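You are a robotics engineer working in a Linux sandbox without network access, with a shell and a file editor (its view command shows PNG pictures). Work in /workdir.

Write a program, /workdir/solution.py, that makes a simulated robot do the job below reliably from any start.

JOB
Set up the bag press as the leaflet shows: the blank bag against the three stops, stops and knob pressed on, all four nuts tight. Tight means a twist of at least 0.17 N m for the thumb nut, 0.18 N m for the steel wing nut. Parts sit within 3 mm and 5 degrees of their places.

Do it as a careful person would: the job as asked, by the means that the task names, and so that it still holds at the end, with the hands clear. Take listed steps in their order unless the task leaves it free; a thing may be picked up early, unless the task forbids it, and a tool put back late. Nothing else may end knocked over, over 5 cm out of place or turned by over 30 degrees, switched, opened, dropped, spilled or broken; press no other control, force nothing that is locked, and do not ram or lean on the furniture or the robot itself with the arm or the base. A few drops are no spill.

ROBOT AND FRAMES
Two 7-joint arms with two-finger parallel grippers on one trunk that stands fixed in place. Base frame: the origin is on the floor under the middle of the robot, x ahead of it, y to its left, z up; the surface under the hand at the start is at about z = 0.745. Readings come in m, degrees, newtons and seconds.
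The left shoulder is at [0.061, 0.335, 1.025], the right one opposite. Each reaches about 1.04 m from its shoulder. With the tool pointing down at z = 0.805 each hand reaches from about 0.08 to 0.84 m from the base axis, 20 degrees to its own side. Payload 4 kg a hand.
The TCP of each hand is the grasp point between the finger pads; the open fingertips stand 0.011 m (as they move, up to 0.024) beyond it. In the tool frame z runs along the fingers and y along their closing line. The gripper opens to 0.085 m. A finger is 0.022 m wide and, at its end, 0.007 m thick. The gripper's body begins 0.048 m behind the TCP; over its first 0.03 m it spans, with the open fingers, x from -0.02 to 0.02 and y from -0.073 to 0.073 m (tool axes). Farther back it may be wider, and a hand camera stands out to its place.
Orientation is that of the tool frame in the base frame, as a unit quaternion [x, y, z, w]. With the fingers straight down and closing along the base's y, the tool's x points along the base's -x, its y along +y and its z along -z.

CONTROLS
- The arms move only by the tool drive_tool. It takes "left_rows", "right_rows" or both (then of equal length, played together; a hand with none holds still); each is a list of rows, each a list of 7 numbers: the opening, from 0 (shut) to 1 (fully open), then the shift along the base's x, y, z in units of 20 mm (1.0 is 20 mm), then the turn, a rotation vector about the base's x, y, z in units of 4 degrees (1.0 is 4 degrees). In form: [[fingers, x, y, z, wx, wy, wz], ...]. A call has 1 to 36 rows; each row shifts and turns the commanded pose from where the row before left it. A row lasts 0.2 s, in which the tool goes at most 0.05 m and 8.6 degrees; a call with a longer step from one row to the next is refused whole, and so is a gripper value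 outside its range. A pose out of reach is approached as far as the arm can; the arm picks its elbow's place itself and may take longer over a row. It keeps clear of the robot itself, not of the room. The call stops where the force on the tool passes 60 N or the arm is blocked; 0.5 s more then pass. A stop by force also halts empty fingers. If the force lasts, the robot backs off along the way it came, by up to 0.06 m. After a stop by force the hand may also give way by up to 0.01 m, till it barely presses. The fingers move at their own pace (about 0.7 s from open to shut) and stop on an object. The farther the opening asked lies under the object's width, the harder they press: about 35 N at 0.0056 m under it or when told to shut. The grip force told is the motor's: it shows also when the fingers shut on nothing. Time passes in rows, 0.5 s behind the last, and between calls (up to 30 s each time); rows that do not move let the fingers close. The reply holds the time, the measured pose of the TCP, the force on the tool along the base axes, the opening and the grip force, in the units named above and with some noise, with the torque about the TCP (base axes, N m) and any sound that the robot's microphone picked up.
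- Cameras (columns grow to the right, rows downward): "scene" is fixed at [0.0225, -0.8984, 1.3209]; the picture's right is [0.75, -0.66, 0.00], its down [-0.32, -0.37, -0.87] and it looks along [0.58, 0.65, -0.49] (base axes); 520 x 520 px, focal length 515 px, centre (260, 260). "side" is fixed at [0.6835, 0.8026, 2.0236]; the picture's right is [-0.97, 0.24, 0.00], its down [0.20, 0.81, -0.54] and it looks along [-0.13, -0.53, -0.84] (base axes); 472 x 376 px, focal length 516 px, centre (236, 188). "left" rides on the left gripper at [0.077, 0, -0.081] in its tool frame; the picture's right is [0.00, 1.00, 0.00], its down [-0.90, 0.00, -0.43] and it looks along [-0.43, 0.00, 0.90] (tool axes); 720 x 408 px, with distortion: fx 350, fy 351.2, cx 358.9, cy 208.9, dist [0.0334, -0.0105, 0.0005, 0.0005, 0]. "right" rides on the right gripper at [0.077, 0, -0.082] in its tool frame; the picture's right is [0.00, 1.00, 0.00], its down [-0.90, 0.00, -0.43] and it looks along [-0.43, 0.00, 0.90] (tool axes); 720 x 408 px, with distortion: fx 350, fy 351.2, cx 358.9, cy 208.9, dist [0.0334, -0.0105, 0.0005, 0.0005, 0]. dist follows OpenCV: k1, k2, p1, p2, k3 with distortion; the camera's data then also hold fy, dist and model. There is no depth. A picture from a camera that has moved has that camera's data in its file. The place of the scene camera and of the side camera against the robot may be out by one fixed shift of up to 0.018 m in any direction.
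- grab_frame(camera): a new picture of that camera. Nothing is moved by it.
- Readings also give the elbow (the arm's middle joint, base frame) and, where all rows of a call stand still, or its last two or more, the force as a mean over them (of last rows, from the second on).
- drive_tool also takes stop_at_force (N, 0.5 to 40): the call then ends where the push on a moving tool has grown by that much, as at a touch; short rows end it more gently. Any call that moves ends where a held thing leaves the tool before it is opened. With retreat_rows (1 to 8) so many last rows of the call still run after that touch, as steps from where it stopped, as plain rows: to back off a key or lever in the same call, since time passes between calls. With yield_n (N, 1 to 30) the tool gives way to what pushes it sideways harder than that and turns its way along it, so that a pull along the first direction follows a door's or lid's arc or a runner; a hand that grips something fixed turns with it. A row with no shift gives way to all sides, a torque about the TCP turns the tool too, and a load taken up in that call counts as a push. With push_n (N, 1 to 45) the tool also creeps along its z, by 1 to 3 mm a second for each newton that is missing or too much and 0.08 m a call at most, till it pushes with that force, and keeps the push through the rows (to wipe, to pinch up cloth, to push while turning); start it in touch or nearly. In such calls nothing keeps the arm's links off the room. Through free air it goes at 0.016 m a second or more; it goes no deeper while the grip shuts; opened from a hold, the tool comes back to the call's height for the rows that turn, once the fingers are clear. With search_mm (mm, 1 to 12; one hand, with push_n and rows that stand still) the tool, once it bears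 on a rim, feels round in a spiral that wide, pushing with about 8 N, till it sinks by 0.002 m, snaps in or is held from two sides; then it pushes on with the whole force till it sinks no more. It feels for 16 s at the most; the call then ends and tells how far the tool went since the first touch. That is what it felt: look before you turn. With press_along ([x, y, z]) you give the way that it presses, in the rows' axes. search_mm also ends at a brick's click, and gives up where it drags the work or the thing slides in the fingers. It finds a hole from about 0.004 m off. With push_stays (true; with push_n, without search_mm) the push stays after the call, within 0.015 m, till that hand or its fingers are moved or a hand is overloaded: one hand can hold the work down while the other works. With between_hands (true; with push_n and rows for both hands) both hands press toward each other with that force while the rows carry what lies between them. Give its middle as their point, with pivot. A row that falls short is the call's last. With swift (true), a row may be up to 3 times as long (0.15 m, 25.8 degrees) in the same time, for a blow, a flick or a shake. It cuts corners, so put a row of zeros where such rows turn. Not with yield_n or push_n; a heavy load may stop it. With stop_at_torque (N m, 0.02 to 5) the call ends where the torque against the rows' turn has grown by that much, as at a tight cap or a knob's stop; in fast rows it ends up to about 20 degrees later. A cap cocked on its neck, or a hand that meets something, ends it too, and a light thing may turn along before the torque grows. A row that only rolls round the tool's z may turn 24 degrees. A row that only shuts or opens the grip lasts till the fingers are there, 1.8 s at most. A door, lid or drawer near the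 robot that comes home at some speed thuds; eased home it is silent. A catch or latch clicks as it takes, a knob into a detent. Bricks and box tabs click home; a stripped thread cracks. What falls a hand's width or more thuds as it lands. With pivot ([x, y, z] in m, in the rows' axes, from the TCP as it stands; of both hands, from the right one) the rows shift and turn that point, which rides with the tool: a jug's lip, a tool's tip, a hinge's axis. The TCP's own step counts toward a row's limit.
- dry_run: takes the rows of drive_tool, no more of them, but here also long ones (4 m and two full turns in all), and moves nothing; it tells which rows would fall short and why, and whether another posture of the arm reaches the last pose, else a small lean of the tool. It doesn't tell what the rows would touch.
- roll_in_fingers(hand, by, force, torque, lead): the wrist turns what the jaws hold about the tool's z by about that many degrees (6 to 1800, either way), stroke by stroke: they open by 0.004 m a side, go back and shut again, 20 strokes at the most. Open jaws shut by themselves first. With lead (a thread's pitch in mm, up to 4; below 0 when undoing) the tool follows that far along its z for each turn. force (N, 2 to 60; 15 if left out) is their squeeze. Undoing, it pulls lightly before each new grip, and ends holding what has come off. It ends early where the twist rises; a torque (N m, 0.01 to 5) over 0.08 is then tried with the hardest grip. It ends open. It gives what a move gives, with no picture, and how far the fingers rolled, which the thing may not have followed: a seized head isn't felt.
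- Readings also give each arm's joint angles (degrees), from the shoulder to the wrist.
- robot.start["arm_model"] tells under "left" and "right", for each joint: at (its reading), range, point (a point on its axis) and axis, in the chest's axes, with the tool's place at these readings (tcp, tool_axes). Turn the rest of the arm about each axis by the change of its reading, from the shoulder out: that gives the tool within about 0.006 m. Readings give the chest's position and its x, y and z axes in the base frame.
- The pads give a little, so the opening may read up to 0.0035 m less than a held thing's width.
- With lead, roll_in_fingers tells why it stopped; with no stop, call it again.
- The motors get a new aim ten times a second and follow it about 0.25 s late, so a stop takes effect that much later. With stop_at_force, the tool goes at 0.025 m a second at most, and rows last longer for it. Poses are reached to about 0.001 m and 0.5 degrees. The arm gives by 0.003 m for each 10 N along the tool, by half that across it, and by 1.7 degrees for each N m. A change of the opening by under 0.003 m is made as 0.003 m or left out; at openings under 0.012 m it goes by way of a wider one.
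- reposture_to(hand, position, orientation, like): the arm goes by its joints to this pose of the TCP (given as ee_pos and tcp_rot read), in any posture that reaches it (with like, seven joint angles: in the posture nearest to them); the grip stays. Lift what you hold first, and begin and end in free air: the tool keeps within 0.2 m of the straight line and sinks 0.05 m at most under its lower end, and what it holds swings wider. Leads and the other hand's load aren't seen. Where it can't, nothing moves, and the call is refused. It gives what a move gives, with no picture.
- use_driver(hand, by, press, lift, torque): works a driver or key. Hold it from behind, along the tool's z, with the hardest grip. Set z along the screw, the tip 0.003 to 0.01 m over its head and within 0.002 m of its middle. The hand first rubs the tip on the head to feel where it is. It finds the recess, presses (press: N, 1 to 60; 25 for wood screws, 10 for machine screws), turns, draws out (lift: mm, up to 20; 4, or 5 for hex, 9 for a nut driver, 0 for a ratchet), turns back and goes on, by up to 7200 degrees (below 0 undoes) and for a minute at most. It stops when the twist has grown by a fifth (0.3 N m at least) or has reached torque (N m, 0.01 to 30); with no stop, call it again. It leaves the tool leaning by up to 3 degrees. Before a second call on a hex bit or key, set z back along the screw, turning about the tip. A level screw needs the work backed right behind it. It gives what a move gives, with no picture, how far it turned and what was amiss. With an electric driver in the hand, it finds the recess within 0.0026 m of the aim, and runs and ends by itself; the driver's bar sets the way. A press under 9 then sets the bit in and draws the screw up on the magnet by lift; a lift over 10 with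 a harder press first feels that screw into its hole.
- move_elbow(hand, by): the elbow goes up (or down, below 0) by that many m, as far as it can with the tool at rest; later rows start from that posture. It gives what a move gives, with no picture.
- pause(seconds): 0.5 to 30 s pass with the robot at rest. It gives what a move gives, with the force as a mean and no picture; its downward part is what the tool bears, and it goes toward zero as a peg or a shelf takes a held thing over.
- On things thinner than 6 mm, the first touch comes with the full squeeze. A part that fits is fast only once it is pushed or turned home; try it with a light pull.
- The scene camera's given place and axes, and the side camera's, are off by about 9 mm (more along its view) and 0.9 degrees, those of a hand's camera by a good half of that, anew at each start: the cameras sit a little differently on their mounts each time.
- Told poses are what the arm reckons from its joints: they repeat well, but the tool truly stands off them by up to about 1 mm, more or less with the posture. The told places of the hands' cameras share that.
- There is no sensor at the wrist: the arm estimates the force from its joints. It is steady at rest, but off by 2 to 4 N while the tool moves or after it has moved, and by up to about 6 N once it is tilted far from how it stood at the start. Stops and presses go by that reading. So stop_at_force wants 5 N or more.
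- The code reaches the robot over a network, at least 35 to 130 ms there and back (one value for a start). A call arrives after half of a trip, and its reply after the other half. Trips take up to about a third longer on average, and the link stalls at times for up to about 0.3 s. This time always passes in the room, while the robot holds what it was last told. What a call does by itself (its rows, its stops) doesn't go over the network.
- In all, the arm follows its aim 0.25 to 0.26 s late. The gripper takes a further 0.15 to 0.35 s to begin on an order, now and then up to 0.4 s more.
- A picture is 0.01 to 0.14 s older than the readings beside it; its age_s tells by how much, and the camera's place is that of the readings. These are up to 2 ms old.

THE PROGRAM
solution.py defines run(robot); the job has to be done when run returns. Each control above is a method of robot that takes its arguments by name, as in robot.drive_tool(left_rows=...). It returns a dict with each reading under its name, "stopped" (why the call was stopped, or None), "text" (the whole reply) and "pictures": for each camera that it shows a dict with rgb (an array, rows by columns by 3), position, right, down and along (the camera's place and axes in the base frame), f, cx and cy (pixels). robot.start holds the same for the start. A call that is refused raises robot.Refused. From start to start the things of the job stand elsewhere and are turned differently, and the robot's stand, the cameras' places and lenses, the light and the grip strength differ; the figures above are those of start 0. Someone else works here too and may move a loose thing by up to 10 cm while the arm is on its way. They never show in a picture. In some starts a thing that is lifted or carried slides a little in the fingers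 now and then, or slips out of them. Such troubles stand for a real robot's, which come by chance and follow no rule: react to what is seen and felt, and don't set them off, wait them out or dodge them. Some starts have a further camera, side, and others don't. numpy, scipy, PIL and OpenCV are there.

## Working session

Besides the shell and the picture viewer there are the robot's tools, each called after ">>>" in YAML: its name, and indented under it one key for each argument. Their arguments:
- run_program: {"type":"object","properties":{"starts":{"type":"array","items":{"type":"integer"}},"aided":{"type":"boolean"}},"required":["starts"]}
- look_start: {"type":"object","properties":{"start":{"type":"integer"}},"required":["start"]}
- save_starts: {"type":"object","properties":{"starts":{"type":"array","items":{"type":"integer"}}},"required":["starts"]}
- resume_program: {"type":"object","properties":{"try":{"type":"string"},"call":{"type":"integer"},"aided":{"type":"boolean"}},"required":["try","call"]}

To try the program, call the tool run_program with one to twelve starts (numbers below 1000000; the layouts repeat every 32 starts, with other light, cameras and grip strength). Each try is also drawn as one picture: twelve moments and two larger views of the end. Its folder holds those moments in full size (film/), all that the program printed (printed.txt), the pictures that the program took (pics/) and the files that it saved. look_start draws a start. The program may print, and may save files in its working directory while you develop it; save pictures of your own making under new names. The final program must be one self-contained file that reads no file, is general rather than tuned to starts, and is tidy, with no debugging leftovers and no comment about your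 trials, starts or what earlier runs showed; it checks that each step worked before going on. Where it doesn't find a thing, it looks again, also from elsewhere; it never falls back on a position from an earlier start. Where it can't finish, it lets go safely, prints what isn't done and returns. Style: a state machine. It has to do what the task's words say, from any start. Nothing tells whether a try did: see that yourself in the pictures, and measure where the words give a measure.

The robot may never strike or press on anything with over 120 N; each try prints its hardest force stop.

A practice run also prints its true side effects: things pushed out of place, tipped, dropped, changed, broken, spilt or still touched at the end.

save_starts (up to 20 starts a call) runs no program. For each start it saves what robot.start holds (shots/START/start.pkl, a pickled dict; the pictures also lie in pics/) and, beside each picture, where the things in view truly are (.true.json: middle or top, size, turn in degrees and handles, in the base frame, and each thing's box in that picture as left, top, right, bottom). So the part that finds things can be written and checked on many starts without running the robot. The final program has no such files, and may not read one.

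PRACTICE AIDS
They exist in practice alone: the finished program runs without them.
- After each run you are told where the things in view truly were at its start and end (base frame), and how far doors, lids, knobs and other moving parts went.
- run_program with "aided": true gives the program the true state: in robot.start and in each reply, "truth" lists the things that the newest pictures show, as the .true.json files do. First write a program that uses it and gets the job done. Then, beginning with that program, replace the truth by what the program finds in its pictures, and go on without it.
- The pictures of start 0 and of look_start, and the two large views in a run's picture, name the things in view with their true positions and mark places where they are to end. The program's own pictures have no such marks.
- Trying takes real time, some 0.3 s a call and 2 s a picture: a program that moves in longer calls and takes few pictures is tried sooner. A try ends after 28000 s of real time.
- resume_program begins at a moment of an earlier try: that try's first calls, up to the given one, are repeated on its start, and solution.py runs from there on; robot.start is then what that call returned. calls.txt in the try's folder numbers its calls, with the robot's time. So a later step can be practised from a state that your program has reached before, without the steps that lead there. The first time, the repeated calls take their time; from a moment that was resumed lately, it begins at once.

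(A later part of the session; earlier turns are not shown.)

```bash
cd /workdir && cat src/g_plan.py
```

```text
# ---------------------------------------------------------------- planning ways and looks

SIGHT = np.array([-np.sin(np.radians(19)), 0, np.cos(np.radians(19))])


def route(world, arm, goal, load=None):
    """Waypoints from the arm's aim to the goal that keep the hand and its load clear of everything, or None."""
    hand = hand_boxes(max(arm.opening, arm.asked_opening), min(arm.opening, arm.asked_opening))

    def clearance(pose):
        if load is None:
            return world.clearance(hand, pose)
        return min(world.clearance(hand, pose, load), world.clearance(load.shape.boxes, pose @ load.in_hand, load))

    def above(pose, z, back):
        p = np.r_[pose.p[:2] + back * unit(arm.shoulder + 0.3 * X - pose.p)[:2], max(z, pose.p[2])]
        return Pose(p, pose.R)

    start = arm.aim
    ends = [(end.p, clearance(end)) for end in (start, goal)]
    ways = [[goal]] + [[above(start, z, back), above(goal, z, back), goal]
                       for z in (0.84, 0.87, 0.91, 0.96, 1.02, 1.08) for back in (0, 0.06, 0.15)]
    for enough, way in itertools.product((min(0.018, 0.005 + 0.08 * distance(start, goal)), 0.005), ways):
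        poses = [pose for pose, _ in arm.course(way, 0.015, 6)]
        spans = arm.posture(np.array([pose.p for pose in poses]), np.array([pose.R for pose in poses]))[0]
        if 0.25 < spans.min() and spans.max() < 0.73 and all(
                clearance(pose) >= min(enough, *(gap - MM + 0.2 * np.linalg.norm(pose.p - p) for p, gap in ends)) for pose in poses):
            return way
    return None


def viewpoint(world, arm, target, span, yaw=None, *but, along=Z):
    """A pose of the tool from which its camera sees the target, or None: about this far off, with this yaw, along this line."""
    options = []
    for new_yaw, tip, more in itertools.product(range(-180, 180, 15), (-20, -10, 0, 10, 20), (0, 0.04, 0.1)):
        for away in (0, 12, 24, 36):
            outward = np.cross(unit((target - arm.shoulder) * (1, 1, 0)), Z)
            R = turn(outward, away) @ turn(Z, new_yaw) @ turn(Y, -tip) @ DOWN
            turned = abs(wrap(new_yaw - (arm.yaw if yaw is None else yaw))) / (150 if yaw is None else 20)
            options.append((target - R @ (CAMERA_PLACE + (span + more) * SIGHT), R, turned + abs(tip) / 30 + away / 15 + more / 0.04))
    p, R, cost = map(np.array, zip(*options))
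    cost += arm.strain(p, R) + 5 * ramp(np.abs(R @ SIGHT @ along), 0.6, 0.25)
    around = target + box(-12, 12, -12, 12, 0, 5) * MM
    for i in np.argsort(cost)[:min(400, np.isfinite(cost).sum())]:
        pose = Pose(p[i], R[i])
        if world.clearance(hand_boxes(FULL_OPENING), pose, enough=0.03) >= 0.025 and not any(
                thing.shape.hides(thing.pose.inv(around), thing.pose.inv(pose(CAMERA_PLACE))).any()
                for thing in world.others(*but) if thing.shape.radius > 0.05 and thing.shape.gaps(thing.pose.inv([target]))[0] > 0.02):
            return pose
    return None


# ---------------------------------------------------------------- planning grasps

PLAY = 5 * MM
HOVER = 0.05
DEAREST_TRANSFER = 25
# Ways to open the fingers round a thing, the roomiest first: play on each side, shift along the closing line, and a cost.
GAPES = [(PLAY, 0, 0), (3 * MM, 0, 0.7), (3.5 * MM, 2 * MM, 1.5), (3.5 * MM, -2 * MM, 1.5)]


def footing(kind, grasps, pose, level, easy_lean):
    """By grasp and by the thing's symmetry: what the tool's lean costs; infinite where the hand would meet this level."""
    p, R = grasps.at([pose @ same for same in kind.same])
    lean = np.degrees(np.arccos(np.clip(-R[..., 2, 2], -1, 1)))
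    cost = np.where((lean < 2.6 * easy_lean) & (np.abs(R[..., 2, 1]) < 0.5), (lean / easy_lean) ** 2, np.inf)
    for width in np.unique(grasps.width):
        chosen = np.isfinite(cost) & (grasps.width == width)[:, None]
        heights = p[chosen][:, 2:] + R[chosen][:, 2] @ box_corners(hand_boxes(width + 2 * PLAY, width)).T - level
        cost[chosen] += np.where((heights[:, :48].min(1) > 1.4 * MM) & (heights[:, 48:].min(1) > 8 * MM), 0, np.inf)
    return cost


def way_out(tool):
    """The direction nearest to upward in which the fingers can leave what lies between them."""
    return unit(Z - tool.R[:, 1] * tool.R[2, 1])


def roomiest_gape(world, tool, width, *but):
    """How the fingers can open at this pose and leave it: (play, shift, cost), with an infinite cost if they cannot."""
    for play, shift, cost in GAPES:
        boxes, pose = hand_boxes(width + 2 * play, width), tool.shifted(shift * tool.R[:, 1])
        body = world.clearance(boxes[6:], pose, *but) - 4 * MM
        if body < -2 * MM:
            break
        gap = min(body, world.clearance(boxes[:6], pose, *but))
        if gap > 0.7 * MM:
            gap = min(gap, *(world.clearance(boxes, pose.shifted(rise * way_out(pose)), *but) for rise in (0.012, 0.03)))
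        if gap > 0.7 * MM:
            return play, shift, cost + ramp(gap, 4 * MM, MM)
    return 0.0, 0.0, np.inf


def steadiness(kind, resting):
    """How steadily the thing stands like this: the width of its foot against its height."""
    corners = resting(kind.shape.corners)
    foot = corners[corners[:, 2] < 0.3 * MM, :2]
    return min(np.ptp(foot @ turn(Z, yaw)[:2, 0]) for yaw in range(0, 180, 10)) / corners[:, 2].max()


class End:
    """One end of a transfer: what each grasp costs an arm with the thing at this pose."""

    def __init__(self, world, arm, thing, grasps, pose, cost, rise=HOVER):
        self.world, self.arm, self.thing, self.grasps = world, arm, thing, grasps
        self.poses = [pose @ same for same in thing.kind.same]
        self.cost, self.gapes = cost.copy(), {}
        rows, columns = np.nonzero(np.isfinite(cost))
        rotations = np.array([pose.R for pose in self.poses])[columns]
        p = np.array([pose.p for pose in self.poses])[columns] + np.einsum("nij,nj->ni", rotations, grasps.p[rows])
        R = rotations @ grasps.R[rows]
        self.cost[rows, columns] += np.maximum(arm.strain(p, R), arm.strain(p + rise * Z, R))

    def best(self, grasp):
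        """The thing's pose that suits the grasp best, with the fingers' play and shift there."""
        column = self.cost[grasp].argmin()
        return self.poses[column], *self.gapes[grasp, column]

    def check(self, grasp):
        """Charges the grasp for how near the hand comes to other things; tells whether that was known already."""
        column = self.cost[grasp].argmin()
        if (grasp, column) in self.gapes:
            return True
        tool = self.poses[column] @ self.grasps[grasp]
        *self.gapes[grasp, column], cost = roomiest_gape(self.world, tool, self.grasps.width[grasp], self.thing)
        self.cost[grasp, column] += cost
        return False


@dataclasses.dataclass
class Transfer:
    """How an arm takes a thing from one pose to another; `take` and `hold` are the tool's poses in the thing's frame."""
    arm: Arm
    start: Pose
    goal: Pose
    take: Pose
    hold: Pose
    width: float
    first_opening: float
    last_opening: float
    cost: float
    final: bool = True
    rough: bool = False


def grasp_costs(start, goal):
    return start.grasps.cost + start.cost.min(1) + goal.cost.min(1)


def cheapest_transfer(start, goal, limit=np.inf):
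    """The cheapest transfer between two ends of one arm, or None if there is none under the limit."""
    while True:
        total = grasp_costs(start, goal)
        grasp = total.argmin()
        if total[grasp] >= limit:
            return None
        if start.check(grasp) and goal.check(grasp):
            (first, play, shift), (last, last_play, last_shift) = start.best(grasp), goal.best(grasp)
            width = goal.grasps.width[grasp]
            return Transfer(start.arm, first, last, start.grasps[grasp] @ Pose(shift * Y), goal.grasps[grasp], width,
                            start.grasps.width[grasp] + 2 * play, width + 2 * (last_play - abs(last_shift)), total[grasp])


def turns_of(kind, resting, step):
    """The resting in all its distinct turns about the upright."""
    period = 360 // sum(angle_between(same.R @ resting.R[2], resting.R[2]) < 1 for same in kind.same)
    return [placed(yaw=yaw) @ resting for yaw in range(0, period, step)]


def cheapest_between(starts, goals, limit):
    """The cheapest transfer by any arm between two poses of a thing, or None if there is none under the limit."""
    chosen = None
    for start, goal in zip(starts, goals):
        chosen = cheapest_transfer(start, goal, chosen.cost if chosen else limit) or chosen
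    return chosen


def first_of_chain(stages, toll):
    """The first transfer of the cheapest chain from the first stage to the last, or None.

    Links count at their least possible cost till they are on the best chain; only then is the room for the hand checked.
    """
    costs = np.array([[end.cost.min(1) for end in stage] for stage in stages])
    grasps, known = stages[-1][0].grasps, {}
    links = np.array([(grasps.cost + cost + costs).min((1, 2)) for cost in costs])
    for _ in range(200):
        before = dijkstra(np.where(links < DEAREST_TRANSFER, links + toll, np.inf), indices=0, return_predecessors=True)[1]
        chain = [len(stages) - 1]
        while chain[0] > 0:
            chain.insert(0, before[chain[0]])
        if chain[0] < 0:
            return None
        a, b = next((link for link in itertools.pairwise(chain) if link not in known), (None, None))
        if a is None:
            return dataclasses.replace(known[0, chain[1]], final=len(chain) == 2)
        transfer = cheapest_between(stages[a], stages[b], links[a, b] + 2)
        if transfer:
            known[a, b] = transfer
        links[a, b] = transfer.cost if transfer else links[a, b] + 2
        for i in (a, b):
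            costs[i] = [end.cost.min(1) for end in stages[i]]
            links[i] = links[:, i] = np.maximum(links[i], (grasps.cost + costs[i] + costs).min((1, 2)))
    return None


def plan_transfer(world, arms, thing, goal, entry, toll):
    """The next transfer on the thing's cheapest way to the goal; every setting down on the way costs the toll."""
    kind = thing.kind
    start_footing = footing(kind, kind.takes, thing.pose, thing.pose(thing.shape.corners)[:, 2].min(), 30)
    goal_footing = footing(kind, kind.holds, goal, PLATE_LEVEL, 15)
    starts = [End(world, arm, thing, kind.takes, thing.pose, start_footing + bias) for arm, bias in arms.items()]
    goals = [End(world, arm, thing, kind.holds, goal, goal_footing, entry + 0.02) for arm in arms]
    direct = cheapest_between(starts, goals, DEAREST_TRANSFER if kind is BAG else toll + 1)
    if direct or kind is BAG:
        return direct
    spots, stages = world.free_spots(thing, [thing.place, (0.5, 0)] + [arm.easy_spot for arm in arms]), []
    for resting in kind.restings:
        stand = footing(kind, kind.holds, resting, 0, 30) + 1.5 * ramp(steadiness(kind, resting), 0.3, 0.05)
        poses = [way.shifted(spot) for way in turns_of(kind, resting, 30) for spot in spots if np.isfinite(stand).any()]
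        stages += [[End(world, arm, thing, kind.holds, pose, stand) for arm in arms] for pose in poses if world.has_room(thing, pose)]
    return first_of_chain([starts] + stages + [goals], toll)


def plan_moving_aside(world, arms, thing):
    """A transfer that sets the thing down on a free spot, lying as it does now; or None."""
    kind, resting, transfers = thing.kind, nearest_resting(thing.kind, thing.pose)[0], []
    start_footing = footing(kind, kind.takes, thing.pose, thing.pose(thing.shape.corners)[:, 2].min(), 30)
    stand = footing(kind, kind.holds, resting, 0, 30)
    for arm, bias in arms.items():
        start = End(world, arm, thing, kind.takes, thing.pose, start_footing + bias)
        spot = world.free_spots(thing, [arm.easy_spot], MAT_LEVEL)[0]
        transfers += [cheapest_transfer(start, End(world, arm, thing, kind.holds, way.shifted(spot), stand), 12)
                      for way in turns_of(kind, resting, 30) if world.has_room(thing, way.shifted(spot))]
    return min((dataclasses.replace(transfer, final=False) for transfer in transfers if transfer), key=lambda it: it.cost, default=None)


def rough_grips(thing):
    """All level closing lines across the thing, whatever its faces, and across the bar's studs: (cost, the tool's pose, the width)."""
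    points = thing.pose(thing.shape.points)
    for part in [points] + [thing.pose(stud * MM) for stud in BAR_PINS if thing.kind is BAR]:
        low, size = part.min(0), np.ptp(part, axis=0)
        for yaw, lean in itertools.product(range(0, 360, 15), (0, 15, -15, 20, -20, 30, -30, 45, -45)):
            R = turn(Z, yaw) @ turn(Y, lean) @ DOWN
            for share, ahead in itertools.product((0.15, 0.35, 0.5, 0.6, 0.72)[:5 if part is points else 3], (-12, -6, 0, 6, 12)):
                tips = low + size * (0.5, 0.5, share) + ahead * MM * unit(R[:, 0] * (1, 1, 0)) + 6 * MM * abs(R[2, 0]) * Z
                local = (points - tips) @ R
                across = local[(np.abs(local[:, 0]) < 11 * MM) & (local[:, 2] < -MM), 1]
                width = np.ptp(across) if len(across) > 5 else 0
                if 5 * MM < width < 0.07:
                    tool = Pose(tips + R @ (0, across.min() + width / 2, -fingertip(width)), R)
                    yield abs(ahead) / 6 + 3 * share + abs(lean) / 30 + width / 0.02 + 2 * (part is not points), tool, width


def plan_rough_transfer(world, arms, thing):
    """For a thing that no proper grasp reaches: a transfer that carries it, as it lies, to a freer spot; or None."""
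    grips, options, goals = list(rough_grips(thing)), [], {}
    p, R = np.reshape([tool.p for _, tool, _ in grips], (-1, 3)), np.reshape([tool.R for _, tool, _ in grips], (-1, 3, 3))
    foot = np.r_[thing.place[:2], thing.pose(thing.shape.corners)[:, 2].min()]
    for arm, bias in arms.items():
        strains = np.maximum(arm.strain(p, R), arm.strain(p + HOVER * Z, R))
        options += [(cost + bias + strain, arm, tool, width) for (cost, tool, width), strain in zip(grips, strains) if strain < np.inf]
        spot = world.free_spots(thing, [arm.easy_spot], PLATE_LEVEL if thing.kind is BAR else MAT_LEVEL)[0]
        ways = [thing.pose.turned(turn(Z, yaw), foot).shifted(spot - foot) for yaw in sorted(range(-120, 121, 15), key=abs)]
        goals[arm] = [way for way in ways if distance(way, thing.pose) > 0.05 and world.has_room(thing, way)]
    for cost, arm, tool, width in sorted(options, key=lambda option: option[0]):
        if box_gaps(tool.inv(thing.pose(thing.shape.points)), hand_boxes(width + 2 * PLAY)).min() > 2 * MM:
            (play, shift, extra), hold = roomiest_gape(world, tool, width, thing), thing.pose.inv @ tool
            for goal in goals[arm] * bool(extra < np.inf):
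                put = goal @ hold
                if arm.strain(put.p, put.R) < 2 and roomiest_gape(world, put, width, thing)[0] == PLAY:
                    return Transfer(arm, thing.pose, goal, hold @ Pose(shift * Y), hold, width, width + 2 * play, width + 2 * PLAY,
                                    cost + extra, False, True)
    return None


def plan_righting(world, arms, nut):
    """For a wing nut that lies flat: a transfer by its wing tips that stands it up so far that it drops onto its foot; or None.

    The fingers brush the ground with their corners; the lower a wing tip lies, the less they may lean.
    """
    tips = nut.pose(np.array([(-19.7, 0, 18), (19.7, 0, 18)]) * MM)
    width, floor = np.linalg.norm((tips[1] - tips[0])[:2]), world.ground(tips)[tips[:, 2].argmin()]
    across = unit((tips[1] - tips[0]) * (1, 1, 0))
    ahead = np.cross(Z, across) * np.sign(np.cross(Z, across) @ nut.pose.R[:, 2])
    height, options = tips[:, 2].min() + 1.6 * MM - floor, []
    for arm, bias in arms.items():
        spots = world.free_spots(nut, [nut.place, arm.easy_spot], MAT_LEVEL)
        for lean, short, spot, yaw in itertools.product((6, 10, 14, 20, 26, 32), (0, 8, 16, 20, 24), spots, range(-150, 181, 30)):
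            R = turn(Z, heading(ahead)) @ turn(Y, lean) @ DOWN
            tool = Pose(np.r_[tips.mean(0)[:2], floor - MM] + 3 * MM * ahead - R @ (11 * MM, 0, fingertip(width)), R)
            overlap, swing = (3 * MM * ahead - height * Z) @ R[:, 2], nut.pose.tilt - short
            goal = Pose(R=turn(Z, yaw) @ turn(np.cross(ahead, Z), swing) @ nut.pose.R)
            goal = goal.shifted(spot - goal(nut.shape.corners)[:, 2].min() * Z)
            put = goal @ nut.pose.inv @ tool
            options.append((bias + 12 * ramp(overlap, 4 * MM, 0) + (lean / 30) ** 2 + (short / 16) ** 2 + ((swing - lean) / 58) ** 4
                            + abs(yaw) / 180 + np.linalg.norm(spot - nut.place) / 0.3
                            + arm.strain(tool.p, tool.R) + arm.strain(put.p, put.R), arm, tool, goal))
    for cost, arm, tool, goal in sorted((option for option in options if option[0] < np.inf), key=lambda option: option[0])[:300]:
        (play, shift, extra), hold = roomiest_gape(world, tool.raised(4 * MM), width, nut), nut.pose.inv @ tool
        if extra < np.inf and roomiest_gape(world, goal @ hold, width, nut)[0] == PLAY:
            return Transfer(arm, nut.pose, goal, hold @ Pose(shift * Y), hold, width, width + 2 * play, width + 2 * PLAY,
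                            cost + extra, False)
    return None


def plan_putting_aside(world, arm, thing):
    """A pose in which the arm can set down the thing as it now holds it, or None."""
    options = []
    hand = hand_boxes(arm.opening + 2 * PLAY, arm.opening)
    for spot, resting, same, yaw in itertools.product(world.free_spots(thing, [thing.place, arm.easy_spot]),
                                                      thing.kind.restings, thing.kind.same, range(0, 360, 30)):
        pose = placed(*spot, yaw) @ resting @ same
        tool = pose @ thing.in_hand.inv
        lean = angle_between(tool.R[:, 2], -Z)
        if lean < 70:
            options.append((lean / 20 + np.linalg.norm(spot - thing.place) / 0.2 + arm.strain(tool.p, tool.R), pose))
    for cost, pose in sorted(options, key=lambda option: option[0]):
        if np.isfinite(cost) and world.has_room(thing, pose) and world.clearance(hand, pose @ thing.in_hand.inv, thing) > 0.3 * MM:
            return pose
    return None


# ---------------------------------------------------------------- planning presses and strokes

def fingertip_stance(world, arms, point, *but, reach=np.zeros(3)):
    """An arm and a pose at which its shut fingertips stand on the point, or None; they can go on by `reach`, flat side first."""
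    options, yaws = [], heading(reach) + np.array([90, -90]) if reach.any() else range(0, 360, 15)
    for (arm, bias), yaw, lean in itertools.product(arms.items(), yaws, (0, 12, -12, 22, -22, 32, -32, 42, -42)):
        R = turn(Z, yaw) @ turn(Y, lean) @ DOWN
        corner = np.array([6.35 * MM * np.sign(-R[2, 0]) * (lean != 0), 0, fingertip(0) - 4.65 * MM])
        p = point + 4.65 * MM * Z - R @ corner
        strain = arm.strain(np.array([p, p + reach, p + 0.03 * Z]), np.array([R] * 3)).max()
        options.append((bias + strain + (lean / 22) ** 2 + abs(wrap(yaw - arm.yaw)) / 360, arm, Pose(p, R)))
    for cost, arm, pose in sorted(options, key=lambda option: option[0]):
        if np.isfinite(cost) and all(world.clearance(hand_boxes(0), pose.shifted(shift + 4 * MM * Z), *but) > 3 * MM
                                     for shift in (0 * reach, reach)):
            return arm, pose
    return None


def hover_pose(world, arm, thing, tool, landmarks):
    """A pose near this one of the tool from which its camera sees most of the landmarks past the held thing."""
    ahead = unit(tool.R[:, 0] * (1, 1, 0))
    hand, options = hand_boxes(arm.opening), [(0.0, tool)]
    for (back, aside), rise in itertools.product(((0.05, 0), (0.03, 0), (0, 0), (0.02, 0.07), (0.02, -0.07), (-0.04, 0.05), (-0.04, -0.05)),
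                                                 (0, 0.03, 0.07)):
        pose = tool.shifted(-back * ahead + aside * np.cross(Z, ahead) + rise * Z)
        held, eye = pose @ thing.in_hand, pose(CAMERA_PLACE)
        if (arm.strain(pose.p, pose.R) < np.inf and world.clearance(hand, pose, thing) > 0.01
                and world.clearance(thing.shape.boxes, held, thing) > 0.01):
            sight = pose.inv(landmarks) - CAMERA_PLACE
            shown = (np.abs(np.degrees(np.arctan2(-sight[:, 0], sight[:, 2])) - 25) < 27) & (np.abs(sight[:, 1]) < 0.9 * sight[:, 2])
            for shape, at in ((thing.shape, held), (finger_shape(round(arm.opening / MM)), pose)):
                shown &= ~shape.hides(at.inv(landmarks), at.inv(eye), 3 * MM)
            options.append(((shown * unit(eye - landmarks)[:, 2] / np.linalg.norm(sight, axis=1)).sum(), pose))
    return max(options, key=lambda option: option[0])[1]


class Strokes:
    """The tool's poses round a nut, by their yaw; the lean either turns with the nut or stays toward the shoulder."""

    def __init__(self, world, arm, nut, height, opening, lean, carried):
        self.arm, self.lean, self.carried = arm, lean, carried
        depth = 0 if carried else 6 * MM
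        self.pivot, self.reach = nut.pose.p + (height + depth) * Z, fingertip(0.022) - depth
        self.outward = unit((nut.pose.p - arm.shoulder) * (1, 1, 0))
        yaws = heading(self.outward) + np.arange(-160, 161, 10)
        poses = [self.at(yaw) for yaw in yaws]
        free = [arm.strain(pose.p, pose.R) < 2.6 and arm.posture(pose.p + 0.035 * Z, pose.R)[0] < 0.7295
                and abs(arm.winding(pose, yaw)) < 166 and world.clearance(hand_boxes(opening), pose, nut) > 2 * MM
                for pose, yaw in zip(poses, yaws)]
        runs = [[yaw for _, yaw in run] for ok, run in itertools.groupby(zip(free, yaws), key=lambda pair: pair[0]) if ok]
        run = max(runs, key=len, default=[0])
        self.last, self.first = run[0], run[-1]

    def at(self, yaw, rise=0.0):
        if self.carried:
            R = turn(Z, yaw) @ turn(Y, self.lean) @ DOWN
        else:
            R = turn(np.cross(self.outward, Z), self.lean) @ turn(Z, yaw) @ DOWN
        return Pose(self.pivot + rise * Z - self.reach * R[:, 2], R)

    @property
    def stray(self):
        """How far the tool has been pushed off the nut's axis."""
        return np.linalg.norm((self.arm.pose.p - self.at(self.arm.yaw).p)[:2])

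    def sweep(self, start, end, rise, gently=False, **options):
        """Turns the tool from one yaw to another."""
        step = 8 if gently or self.carried and self.lean else 20
        yaws = np.linspace(start, end, 2 + int(abs(end - start) / step))
        self.arm.move(self.at(start, rise)) if distance(self.arm.aim, self.at(start, rise)) > 0.2 * MM else None
        return self.arm.move(*[self.at(yaw, rise) for yaw in yaws[1:]], swing=step + 0.3, **options)


def plan_strokes(world, arms, nut, height, opening, carried):
    """The widest and least leaning strokes that an arm can make round the nut, or None."""
    leans = (0, -10, -16, -22, -28, 22) if carried else (0, 2, 4, 6, 8, 10, 12, 16)
    enough = 60 if carried else 230
    options = []
    for (arm, bias), lean in itertools.product(arms.items(), leans):
        strokes = Strokes(world, arm, nut, height, opening, lean, carried)
        if strokes.first - strokes.last >= enough:
            options.append((bias + abs(lean) / (6 if carried else 3) + 300 / (strokes.first - strokes.last), strokes))
    return min(options, key=lambda option: option[0], default=(0, None))[1]
```

```bash
cd /workdir && cat src/c_arm.py; cat src/f_world.py
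```

```text
# ---------------------------------------------------------------- the arms

def tool_rotation(yaw, lean=(0, 0, 0)):
    """The tool pointing down with its camera toward the yaw, then leant by a level rotation vector."""
    return Rotation.from_rotvec(lean, degrees=True).as_matrix() @ turn(Z, yaw) @ DOWN


def yaw_and_lean(R):
    lean = unit(np.cross(-Z, R[:, 2])) * angle_between(-Z, R[:, 2])
    return heading(Rotation.from_rotvec(lean, degrees=True).inv().apply(R[:, 0])), lean


def distance(a, b):
    """One figure for how far two poses lie apart: a degree counts as a millimetre."""
    return np.linalg.norm(a.p - b.p) + np.linalg.norm(rotation_vector(a.R @ b.R.T)) * MM


class Arm:
    """One arm with its gripper and its camera."""

    def __init__(self, robot, side):
        self.robot, self.side = robot, side
        self.outward = -Y if side == "right" else Y
        self.shoulder = SHOULDER * (1, self.outward[1], 1)
        self.easy_spot = 0.75 * self.shoulder + 0.45 * X
        self.news = ""
        self.read(robot.start)
        self.aim, self.yaw = self.pose, yaw_and_lean(self.pose.R)[0]
        self.asked_opening = self.opening
        self.told_camera = self.pose.inv @ View(robot.start["pictures"][side]).told
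        self.mount, self.grey = Pose(), np.ones(3)
        self.missed = []

    def read(self, reply):
        def value(name):
            return np.array(reply[f"{self.side}_{name}"], float)

        self.reply = reply
        self.news += reply.get("text") or ""
        self.pose = Pose(value("ee_pos"), Rotation.from_quat(value("tcp_rot")).as_matrix())
        self.opening, self.force, self.torque = float(value("opening")), value("contact_force"), value("ft_torque")
        self.elbow, self.joints = value("elbow"), value("joint angles")

    def posture(self, p, R):
        """With the elbow upright: the wrist's distance from the shoulder, and its twist, bend and winding."""
        def signed(a, b, about):
            return np.degrees(np.arctan2((np.cross(a, b) * about).sum(-1), (a * b).sum(-1)))

        along = R[..., 2]
        reach = p - WRIST_BEHIND * along - self.shoulder
        span = np.linalg.norm(reach, axis=-1, keepdims=True)
        elbow_axis = unit(np.cross(Z, reach))
        cosine = np.clip((span ** 2 + FOREARM ** 2 - UPPER_ARM ** 2) / (2 * span * FOREARM), -1, 1)
        forearm = (cosine * reach - np.sqrt(1 - cosine ** 2) * np.cross(reach, elbow_axis)) / span
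        hinge = unit(np.cross(forearm, along))
        return span[..., 0], signed(elbow_axis, hinge, forearm), signed(forearm, along, hinge), signed(hinge, -R[..., 1], -along)

    def strain(self, p, R):
        """How awkward these poses are for the arm: 0 where it is at ease, infinite out of its reach."""
        span, twist, bend, wind = self.posture(p, R)
        strain = (ramp(span, 0.7, 0.726) + ramp(span, 0.3, 0.255) + 2 * ramp(bend, 22, 8) + ramp(bend, 100, 112)
                  + ramp(np.abs(twist), 60, 115) + 0.3 * ramp(np.abs(wind), 90, 155) + 2 * ramp(np.abs(wind), 155, 180))
        for pose in self.missed:
            strain = strain + 8 * (np.linalg.norm(p - pose.p, axis=-1) < 0.06) * ((R * pose.R).sum((-2, -1)) > 2.7)
        apart = np.linalg.norm((p - WRIST_BEHIND * R[..., 2] - self.shoulder * (1, -1, 1))[..., :2], axis=-1)
        return np.where((span > 0.255) & (span < 0.726) & (bend < 112) & (np.abs(twist) < 115) & (apart > 0.21), strain, np.inf)

    def winding(self, pose, yaw):
        """How far the wrist is wound at this pose with this unwrapped yaw."""
        plain = yaw - heading(pose.p - WRIST_BEHIND * pose.R[:, 2] - self.shoulder)
        return plain + np.clip(wrap(self.posture(pose.p, pose.R)[3] - plain), -60, 60)

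    def course(self, waypoints, pace=0.045, swing=8.0):
        """Poses from the aim through the waypoints, a row apart, each with its unwrapped yaw."""
        here, yaw = self.aim, self.yaw
        steps = []
        for there in waypoints:
            lean = yaw_and_lean(here.R)[1]
            new_yaw, new_lean = yaw_and_lean(there.R)
            new_yaw = yaw + wrap(new_yaw - yaw)
            if np.linalg.norm(there.p - here.p) > 0.1 or abs(new_yaw - yaw) > 20:
                new_yaw -= 360 * round(self.winding(there, new_yaw) / 360)
            sweep = abs(new_yaw - yaw) + np.linalg.norm(new_lean - lean)
            count = int(np.ceil(max(np.linalg.norm(there.p - here.p) / pace, sweep / swing, 1e-6)))
            for s in np.arange(1, count + 1) / count:
                part_yaw = yaw + s * (new_yaw - yaw)
                steps.append((Pose(here.p + s * (there.p - here.p), tool_rotation(part_yaw, lean + s * (new_lean - lean))), part_yaw))
            here, yaw = there, new_yaw
        return steps

    def rows(self, poses):
        return [[float(np.clip(self.asked_opening / FULL_OPENING, 0, 1)), *((b.p - a.p) / 0.02).tolist(),
                 *(rotation_vector(b.R @ a.R.T) / 4).tolist()] for a, b in zip([self.aim] + poses, poses)]

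    def drive(self, rows, **options):
        self.read(self.robot.drive_tool(**{f"{self.side}_rows": rows}, **options))
        return self.reply["stopped"]

    def take_pose_as_aim(self):
        """After a call that ended elsewhere than planned: the last joint tells which way the wrist is wound."""
        self.aim, self.yaw = self.pose, yaw_and_lean(self.pose.R)[0]
        self.yaw += 360 * round((-self.outward[1] * self.joints[6] - self.winding(self.pose, self.yaw)) / 360)

    def move(self, *waypoints, opening=None, pace=0.045, swing=8.0, **options):
        """Goes through the waypoints; tells whether nothing stopped it.  The aim follows the robot's commanded pose."""
        if opening is not None:
            self.asked_opening = opening
        steps = self.course(waypoints, pace, swing)
        for first in range(0, len(steps), 36):
            poses = [pose for pose, _ in steps[first:first + 36]]
            stopped = self.drive(self.rows(poses), **options)
            if stopped and "row's line" in stopped and "stop_at_force" in options:
                along = unit(poses[-1].p - ([self.aim] + poses)[-2].p)
                self.aim = poses[-1].shifted(along * (along @ (self.pose.p - poses[-1].p)))
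                return False
            if stopped or "now the measured one" in self.reply["text"]:
                self.take_pose_as_aim()
                return False
            self.aim, self.yaw = steps[first + len(poses) - 1]
        log_miss(self)  #DEV
        return True

    def trim(self):
        """In free air, takes up half of what the aim and the measured pose have drifted apart."""
        half_turn = Rotation.from_rotvec(rotation_vector(self.pose.R @ self.aim.R.T) / 2, degrees=True).as_matrix()
        self.aim = Pose((self.aim.p + self.pose.p) / 2, half_turn @ self.aim.R)

    def set_opening(self, opening):
        self.asked_opening = opening
        if self.drive(self.rows([self.aim])) and "now the measured one" in self.reply["text"]:
            self.take_pose_as_aim()

    def let_go(self, opening):
        """Opens the fingers; tells the twist about the upright that they bore till then."""
        twist = self.torque[2]
        self.set_opening(opening)
        return twist - self.torque[2]

    def feel_down(self, force):
        """Presses down, feels round in a spiral where it bears on a rim, and eases off a push that stays."""
        self.drive(self.rows([self.aim] * 2), push_n=force, search_mm=4, press_along=[0, 0, -1])
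        self.take_pose_as_aim()
        if not self.reply["stopped"] and np.linalg.norm(self.force) > 5:
            self.aim = self.pose.shifted(-GIVE_PER_NEWTON * self.force)
            self.move(self.pose, pace=0.004)

    def raise_elbow(self):
        """Brings the elbow back upright if it has swung aside."""
        reach = self.pose.p - WRIST_BEHIND * self.pose.R[:, 2] - self.shoulder
        along = unit(reach)
        bulge = self.elbow - self.shoulder - along * (along @ (self.elbow - self.shoulder))
        upright = unit(Z - along * along[2]) * np.linalg.norm(bulge)
        if angle_between(bulge, upright) > 25 and upright[2] - bulge[2] > 0.012:
            self.read(self.robot.move_elbow(hand=self.side, by=float(upright[2] - bulge[2])))
            self.take_pose_as_aim()

    def unwind(self):
        """From free air, goes by its joints to an easy posture high over the bench; where it finds no way, it tries others."""
        for ahead, up in ((0.36, 0.09), (0.36, 0.06), (0.42, 0.09), (0.32, 0.12), (0.42, 0.04)):
            home = Pose(self.shoulder + (ahead, 0, up), DOWN)
            with contextlib.suppress(self.robot.Refused):
                self.read(self.robot.reposture_to(hand=self.side, position=home.p.tolist(), like=[0, 15, 0, 85, 0, 80, 0],
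                                                  orientation=Rotation.from_matrix(home.R).as_quat().tolist()))
                self.aim, self.yaw = home, 0.0
                return

    def picture(self):
        """A picture is older than the camera's place that comes with it, so the arm is given time to come to rest."""
        time.sleep(0.3)
        return self.robot.grab_frame(camera=self.side)["pictures"][self.side]

    def view(self, picture, opening=None):
        view = View(picture, self.mount, self.grey)
        view.hand = view.told @ self.told_camera.inv
        view.blockers = [(finger_shape(round((opening or self.opening) / MM)), view.hand, 0.6 * MM)]
        return view

    def look(self):
        return self.view(self.picture())


# ---------------------------------------------------------------- what is known of the bench

RESTING, FREE = (6, 6, 0.8, 0.7, 0.7, 15), (6, 6, 5, 15, 15, 15)
FAINT, DOUBTFUL, LIKELY, SURE = 0.4, 0.6, 0.76, 0.85
BENCH, BAG_CORNER = (-570, 570, -215, 380), (-480, -180, 20, 290)
BENCH_FRONT = -0.306
STANDING = Pose((0, 0, 0.061), turn(X, 93))


def best(things):
    return max(things, key=lambda thing: thing.rating, default=None)


def nearest_resting(kind, pose):
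    """The resting that is most like this pose, and the thing's own direction that points up in it."""
    ways = [(resting, same.R.T @ resting.R[2]) for resting in kind.restings for same in kind.same]
    return min(ways, key=lambda way: angle_between(way[1], pose.R[2]))


class World:
    """The things found so far, each where it was last seen."""

    def __init__(self):
        self.things, self.hunches = [], []
        self.plate = self.mat = None

    def all(self, *kinds):
        return [thing for thing in self.things if thing.kind in kinds]

    def one(self, kind):
        return self.plate if kind is PLATE else self.all(kind)[0]

    def loose(self, *kinds):
        return [thing for thing in self.all(*kinds) if not thing.base]

    def others(self, *things):
        return [thing for thing in self.things if thing not in things]

    def forget(self, *things):
        self.things = self.others(*things)

    def riders(self, base):
        """The base with all that is fitted to it."""
        return [base] + [rider for thing in self.things if thing.base is base for rider in self.riders(thing)]

    def shift(self, base, motion):
        for thing in self.riders(base):
            thing.pose = motion @ thing.pose

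    def missing(self, kind):
        return len(self.all(kind)) < kind.count

    def open_hunches(self):
        """The unclear patches that could be a part that is still missing."""
        return [hunch for hunch in self.hunches if any(map(self.missing, hunch[1]))]

    def area(self, x0, x1, y0, y1, z, cell):
        """A chart of this part of the bench, given in mm in the plate's frame."""
        corners = self.plate.pose(box(x0, x1, y0, y1, 0, 0) * MM)
        return Chart(corners.min(0), corners.max(0), z, cell)

    def ground(self, points, *but):
        """The height of the bench, the mat, the plate or the screen under the points."""
        level = np.full(len(points), BENCH_LEVEL)
        for surface in (self.mat, self.plate):
            inside = (np.abs(surface.pose.inv(points)[:, :2]) < surface.shape.corners[:, :2].max(0)).all(1)
            level[inside] = surface.pose.p[2]
        for screen in self.all(SCREEN):
            if screen not in but and screen.pose.tilt < 5:
                beyond_mesh = (np.abs(screen.pose.inv(points)[:, :2]) - (0.08, 0.075)).max(1)
                level = np.where(beyond_mesh < 0.02, screen.pose.p[2] + 0.02 * (beyond_mesh > 0), level)
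        return level

    def levels(self, place, reach):
        """The heights on which a thing near this place may lie."""
        return sorted(set(self.ground(place + lathe([(0, 0), (reach, 0)], sides=8))))

    def dress(self, views, *but, flat=False):
        """The views, knowing of all things but these; with `flat`, the lying bag and screen count as ground."""
        surfaces = [(thing, 0) for thing in (self.mat, self.plate) if thing]
        surfaces += [(thing, height * MM) for kind, height in ((BAG, 1), (SCREEN, 0.5), (SCREEN, 20))
                     for thing in self.all(kind) if flat and thing.pose.tilt < 5]
        return [view.among(self.others(*but) + [self.plate] * flat, surfaces) for view in views]

    def overlap(self, thing, *but):
        """The share of the thing that would lie inside other things."""
        points = thing.pose(thing.shape.points)
        inside = points[:, 2] < self.ground(points, thing, *but) - 4 * MM
        for other in self.others(thing, *but):
            if np.linalg.norm(other.place - thing.place) < other.shape.radius + thing.shape.radius:
                inside |= other.shape.contains(other.pose.inv(points), -0.5 * MM)
        return inside.mean()

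    def clearance(self, boxes, pose, *but, enough=0.02):
        """How far these boxes stay from the ground and from all things but these."""
        corners, back = pose(box_corners(boxes)), pose.inv
        gap = min(enough, (corners[:, 2] - self.ground(corners, *self.all(SCREEN))).min())
        things = [self.plate] + self.others(*but)
        roughly = box_gaps(back([thing.place for thing in things]), boxes) - [thing.shape.radius for thing in things]
        for thing in itertools.compress(things, roughly < gap):
            gap = min(gap, box_gaps((back @ thing.pose)(thing.shape.points), boxes).min(),
                      thing.shape.gaps(thing.pose.inv(corners)).min())
        return gap

    def has_room(self, thing, pose):
        """Whether the thing could stand here, on one level and clear of all else."""
        return (np.ptp(self.ground(pose(thing.shape.corners), thing)) < MM
                and self.clearance(thing.shape.boxes, pose.raised(0.02), thing) > 6 * MM
                and self.overlap(Thing(thing.kind, pose), thing) == 0)

    def nearest_obstacle(self, thing):
        """The loose part that crowds this one most, or None."""
        def room(other):
            points = other.pose(other.shape.points)
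            apart = np.linalg.norm(points[:, :2] - thing.place[:2], axis=1) - (points[:, 2] - thing.place[2])
< truncated lines 299-329 >
... * np.log((thing.evidence + 1) / most) + 0.08 * (resting is thing.kind.restings[0])
                    - propped - self.overlap(thing))

        return sorted(sightings, key=likelihood, reverse=True)

    def settle(self, thing, eye):
        """Slides the thing along the line of sight till it touches the ground; pictures tell its distance least well."""
        up = nearest_resting(thing.kind, thing.pose)[1]
        if angle_between(up, thing.pose.R[2]) < 4 and thing.kind in SMALL_KINDS:
            thing.pose = thing.pose.turned(Rotation.align_vectors([Z], [thing.pose.R @ up])[0].as_matrix(), thing.place)
        points = thing.pose(thing.shape.points)
        gaps = [(points[:, 2] - self.ground(points + shift, thing)).min() for shift in lathe([(0, 0), (2 * MM, 0)], sides=4)]
        gap, sight = min(gaps, key=abs), unit(eye - thing.place)
        if abs(gap) < 5 * MM:
            thing.pose = thing.pose.shifted(-gap * sight / sight[2])

    def identify(self, views, kinds, place, thorough=False, hints=()):
        """The small part of one of these kinds that best explains what shows at this place."""
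        views = nearest_views(views, place, 3)
        kinds = [kind for kind in kinds if self.missing(kind) or self.loose(kind)]
        if not views:
            return None
        levels = self.levels(place, 0.015)

        def guesses(ways, count):
            ranked = {kind: silhouette_guesses(views, kind, place, ways(kind)) for kind in kinds}
            most = max(found[0][0] for found in ranked.values())
            return [(kind, pose) for kind in kinds for cover, pose in ranked[kind][:count] if cover >= min(0.6 * most, most)]

        found = [sighting(views, kind, fit(views[:2], kind.shape, pose, RESTING, (5, 3, 2)))
                 for kind, pose in guesses(lambda kind: [way.raised(z) for way in kind.restings for z in levels], 14)]
        found += [sighting(views, thing.kind, fit(views, thing.shape, thing.pose, RESTING)) for thing in hints]
        found = self.likeliest(found)[:4]
        if len(views) > 1 and found[0].rating > 0.4:
            found += [sighting(views, thing.kind, fit(views, thing.shape, thing.pose, FREE, (5, 4, 3, 2, 2))) for thing in found]
            if thorough and best(found).rating < 1:
                found += [sighting(views, kind, fit(views, kind.shape, pose, FREE, (8, 6, 4, 3, 2, 2)))
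                          for kind, pose in guesses(lambda kind: [way.raised(levels[0]) for way in kind.leanings(24)], 40)]
        if len(views) > 1 and thorough and best(found).rating < SURE:
            found += [sighting(views, kind, fit(views, kind.shape, pose, FREE)) for kind in kinds
                      for pose in edge_guesses(views, kind.shape, place, [way.raised(levels[0]) for way in kind.leanings(14)])[:50]]
        return self.likeliest(found)[0]

    def patches(self, views, tones, levels):
        """Patches of these colours on things of about these heights: (tone, place), the clearest first."""
        found = [patch for level in levels for patch in colour_patches(views, self.area(*BENCH, level + 8 * MM, 1.5 * MM), tones)
                 if level == levels[np.abs(np.subtract(levels, self.ground(patch[2][None]))).argmin()]]
        found.sort(key=lambda patch: -patch[0])
        return [(tone, np.r_[place[:2], self.ground(place[None])[0] + 8 * MM]) for _, tone, place in found]

    def spot_small_parts(self, views, kinds, anywhere=False, near=None):
        """Adds the missing parts of these kinds that the views clearly show; unclear patches become hunches.

        The clearest patches are tried first, or those nearest to a given place.
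        """
        levels, patience = ((MAT_LEVEL, PLATE_LEVEL, PLATE_LEVEL + 0.022), 30) if anywhere else ((MAT_LEVEL,), 12)
        tried = [hunch[1:] for hunch in self.hunches]
        patches = self.patches(self.dress(views, flat=anywhere), sorted({kind.tone for kind in kinds}), levels)
        for tone, place in patches if near is None else sorted(patches, key=lambda patch: np.linalg.norm(patch[1] - near)):
            alike = lookalikes(tone)
            taken = any(np.linalg.norm((thing.place - place)[:2]) < thing.shape.radius for thing in self.all(*SMALL_KINDS))
            again = any(alike == kinds_tried and np.linalg.norm((place - there)[:2]) < 0.012 for kinds_tried, there in tried)
            printed = not anywhere and any((np.abs(screen.pose.inv(place)[:2]) < 0.1).all() for screen in self.all(SCREEN))
            if taken or again or printed or not patience or not any(self.missing(kind) for kind in alike if kind in kinds):
                continue
            tried.append((alike, place))
            thing = self.identify(self.dress(views, flat=anywhere), alike, place)
            if not (thing and self.admit(thing, SURE)):
                self.hunches.append((thing.rating - 0.05 * len(self.hunches) if thing else 0.0, alike, place))
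                patience -= 1

    def admit(self, thing, least):
        """Adds a sighting that is good enough; if there are then too many of its kind, the worst one goes."""
        if thing.rating < least or self.overlap(thing) > 0.2 or self.mat.pose.inv(thing.place)[1] < BENCH_FRONT:
            return False
        self.things.append(thing)
        self.forget(*sorted(self.all(thing.kind), key=lambda other: (bool(other.base), other.rating))[:-thing.kind.count])
        return True

    # ------------------------------------------------------------ large things

    def sight(self, views, kind, pose, slack):
        """A sighting of a large thing near this pose."""
        near = clearest_views(self.dress(views), kind.shape, pose, 4 if kind.shape.radius < 0.2 else len(views))
        return sighting(near, kind, fit(near, kind.shape, pose, slack, (12, 8) * (slack is FREE) + (8, 5, 3, 2, 2)))

    def sight_large(self, views, kind, restings, area, yaws, count=5):
        """Sightings of a large thing that rests in one of these ways within the area."""
        found = []
        for resting in restings:
            points = resting(kind.shape.points)
            lengths = np.array([np.sum(np.abs(points[:, 2] - z) < 2 * MM) for z in points[:, 2]])
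            height = points[lengths > 0.5 * lengths.max(), 2].max()
            middle = resting.inv(points[np.abs(points[:, 2] - height) < 2 * MM].mean(0))
            for pose in outline_candidates(self.dress(views), kind.shape, resting, height, area, yaws, count):
                for flip in (0, 180) if np.ptp(yaws) > 150 and kind is not SCREEN else (0,):
                    found.append(self.sight(views, kind, pose.turned(turn(Z, flip), pose(middle)), (8, 8, 0.3, 0.7, 0.7, 3)))
        return found

    def pin_score(self, views, screen, pose):
        """How well the views show the screen's pin where this pose puts it."""
        pin = Shape(SCREEN_PINS, step=0.7)
        views = clearest_views(self.dress(views, screen), pin, pose, 4)
        return edge_score(views, pin, fit(views, pin, pose, (1, 1, 0.3, 0.01, 0.01, 0.01), (3, 2)))

    def spot_large(self, views, kind, area=BENCH, all_ways=False, hints=()):
        """Adds this large loose thing if the views show it within the area."""
        restings = kind.restings if kind is SQUEEGEE or all_ways and kind is not SCREEN else kind.restings[:1]
        yaws = range(0, 180, 2 if kind.shape.radius > 0.1 else 4)
        chart = self.area(*area, MAT_LEVEL, 2.5 * MM)
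        if kind is BAG:
            yaw = round(self.plate.pose.yaw)
            found = self.sight_large(views, BAG, [STANDING], chart, range(yaw - 30, yaw + 31, 2))
            found += [self.sight(views, BAG, best(found).pose @ placed(x * MM), RESTING) for x in (-24, -12, 12, 24)]
        else:
            found = self.sight_large([view.among([self.plate]) for view in views], kind, restings, chart, yaws)
        for rise in (-0.009, 0, 0.01, 0.02) * all_ways:
            found += self.sight_large(views, kind, restings, self.area(-250, 250, -150, 150, PLATE_LEVEL + rise, 2.5 * MM), yaws, 2)
        hints = [*hints, *(thing.pose for thing in sorted(found, key=lambda thing: -thing.rating)[:8 * all_ways])]
        found += [self.sight(views, kind, pose, slack) for pose in hints for slack in (RESTING, FREE)]
        thing = best(thing for thing in found if self.overlap(thing) < 0.15)
        if not thing or thing.rating < DOUBTFUL + 0.1 * (kind is BAR):
            return None
        if kind is SCREEN:
            thing.pose = max((thing.pose @ way for way in TWO_WAYS), key=lambda pose: self.pin_score(views, thing, pose))
        if kind is BAG and thing.pose.tilt > 60:
            self.things.append(Thing(BAG_STAND, placed(*thing.pose((0, -0.05, 0))[:2], MAT_LEVEL, thing.pose.yaw)))
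        self.things.append(thing)
        return thing

    def spot_again(self, views, thing):
        """Looks for the thing at its last place, and then all round; tells whether it shows, else it is forgotten."""
        self.forget(thing, *self.all(BAG_STAND) * (thing.kind is BAG and thing.pose.tilt > 60))
        if thing.kind in SMALL_KINDS:
            least = np.clip(thing.rating - 0.08, DOUBTFUL, LIKELY) if thing.rating else SURE
            seen = self.spot_at(views, lookalikes(thing.kind.tone), thing.place, least, [thing])
            if not seen:
                known, self.hunches = list(self.things), []
                self.spot_small_parts(views, [thing.kind], True, thing.place)
                seen = next(iter(self.others(*known)), None)
        else:
            x, y, _ = self.plate.pose.inv(thing.place) / MM
            area = BAG_CORNER if thing.kind is BAG else (x - 120, x + 120, y - 120, y + 120)
            seen = self.spot_large(views, thing.kind, area, thing.troubles > 0, [thing.pose])
        if seen and seen.kind is thing.kind:
            thing.pose, thing.rating = seen.pose, seen.rating
            self.things = self.others(seen) + [thing]
        return thing in self.things

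    def spot_at(self, views, kinds, place, least, hints=()):
        """Adds the small part that close views show at this place, if they show it so well, and returns it.

        Where its edges are well borne out, less is asked of its colour: steel takes on that of its surroundings.
        """
        views = self.dress(views, flat=True)
        thing = self.identify(views, kinds, place, True, hints)
        if thing:
            least -= 0.12 * (edge_score(views, thing.shape, thing.pose) > 0.56)
            self.settle(thing, np.mean([view.pose.p for view in views], 0))
        return thing if thing and self.admit(thing, least) else None

    def spot_plate(self, views):
        """Finds the plate roughly, by cameras that are not calibrated yet; for now, all the room behind it counts as taken."""
        middle = colour_peak(views, "green", Chart((0.1, -0.6), (1.1, 0.6), PLATE_LEVEL, 6 * MM), 0.29)
        plate = best(self.sight_large(views, PLATE, [placed(z=PLATE_THICKNESS)],
                                      Chart(middle - 0.05, middle + 0.05, MAT_LEVEL, 3 * MM), range(-120, -59, 2)))
        if plate and plate.rating > FAINT:
            self.plate = Thing(PLATE, placed(*plate.pose.p[:2], PLATE_LEVEL, plate.pose.yaw))
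            self.mat = Thing(MAT, self.plate.pose.raised(-PLATE_THICKNESS))
            self.things = [Thing(EASEL, self.mat.pose @ placed(x, 0.17)) for x in (-0.05, 0.05)]

    def plate_near(self, views, pose):
        """A sighting of the plate within a few centimetres of this pose."""
        near = clearest_views(views, PLATE_SHAPE, pose, 6)
        pose = fit(near, PLATE_SHAPE, pose, (15, 15, 0.05, 0.005, 0.005, 2), (14, 8, 5, 3))
        pose = slid_onto_edges(near, [PLATE_SHAPE, PINS_SHAPE], pose, 0.027)
        pose = fit(views, WHOLE_PLATE_SHAPE, pose, (2, 2, 0.05, 0.005, 0.005, 0.5), (3, 2, 2))
        return sighting(near, PLATE, placed(*pose.p[:2], PLATE_LEVEL, pose.yaw))

    def track_plate(self, views):
        """Finds where the plate has been shifted to; what is fitted to it has gone along."""
        yaw, middle = round(self.plate.pose.yaw), self.plate.pose.p[:2]
        found = [self.plate_near(self.dress(views, *self.all(PINS)), self.plate.pose)]
        if found[0].rating < SURE:
            views = self.dress(views, *self.riders(self.plate))
            chart = Chart(middle - 0.12, middle + 0.12, MAT_LEVEL, 3 * MM)
            yaws = range(yaw - 20, yaw + 21, 2)
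            found += [self.plate_near(views, pose)
                      for pose in outline_candidates(views, PLATE_SHAPE, placed(z=PLATE_THICKNESS), PLATE_THICKNESS, chart, yaws, 3)]
        seen = best(found)
        log("plate", (seen.pose.p - self.plate.pose.p) / MM, seen.pose.yaw - self.plate.pose.yaw, [it.rating for it in found])  #DEV
        if seen.rating > DOUBTFUL:
            self.shift(self.plate, seen.pose @ self.plate.pose.inv)

    def track_stops(self, views):
        """Puts the plate where the three stops on it show."""
        views = self.dress(views, *self.all(STOP, PINS, BAG))
        pose = slid_onto_edges(views, [THREE_STOPS_SHAPE], self.plate.pose, 0.01)
        pose = fit(views, THREE_STOPS_SHAPE, pose, (3, 3, 0.3, 0.01, 0.01, 1), (5, 3, 2, 2))
        self.shift(self.plate, placed(*pose.p[:2], PLATE_LEVEL, pose.yaw) @ self.plate.pose.inv)

    def spot_fixtures(self, views):
        """Finds the plate exactly, the mat under it and the leaflet's easel behind it."""
        self.things = []
        self.plate.pose = self.plate_near(views, self.plate.pose).pose
        yaw = round(self.plate.pose.yaw)
        mat = best(self.sight_large(views, MAT, [placed(z=MAT_THICKNESS)],
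                                    self.area(-200, 200, -150, 200, BENCH_LEVEL, 3 * MM), range(yaw - 6, yaw + 7), 3))
        self.mat.pose = placed(*mat.pose.p[:2], MAT_LEVEL, mat.pose.yaw)
        feet = outline_candidates(views, LEAFLET_SHAPE, Pose(), 3 * MM, self.area(-250, 250, 165, 330, MAT_LEVEL, 2.5 * MM),
                                  np.arange(yaw - 8, yaw + 8, 0.5), 3)
        near = clearest_views(views, LEAFLET_SHAPE, feet[0], 8)
        leaflet = best(sighting(near, LEAFLET, fit(near, LEAFLET_SHAPE, foot @ placed(x * MM), (10, 5, 0.3, 0.1, 0.1, 1), (12, 6, 3)))
                       for foot in feet for x in range(-60, 61, 12))
        self.things = [Thing(PINS, self.plate.pose), Thing(EASEL, leaflet.pose)]
        self.things[0].base = self.plate
        return min(mat.rating, leaflet.rating) > DOUBTFUL

    def spot_loose_things(self, views, kinds, all_ways=False, near=None):
        """Adds what is missing of these kinds, the large ones first."""
        for kind in kinds:
            if kind not in SMALL_KINDS and self.missing(kind):
                self.spot_large(views, kind, BAG_CORNER if kind is BAG else BENCH, all_ways)
        if any(self.missing(kind) for kind in kinds if kind in SMALL_KINDS):
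            self.spot_small_parts(views, [kind for kind in kinds if kind in SMALL_KINDS], all_ways, near)
```

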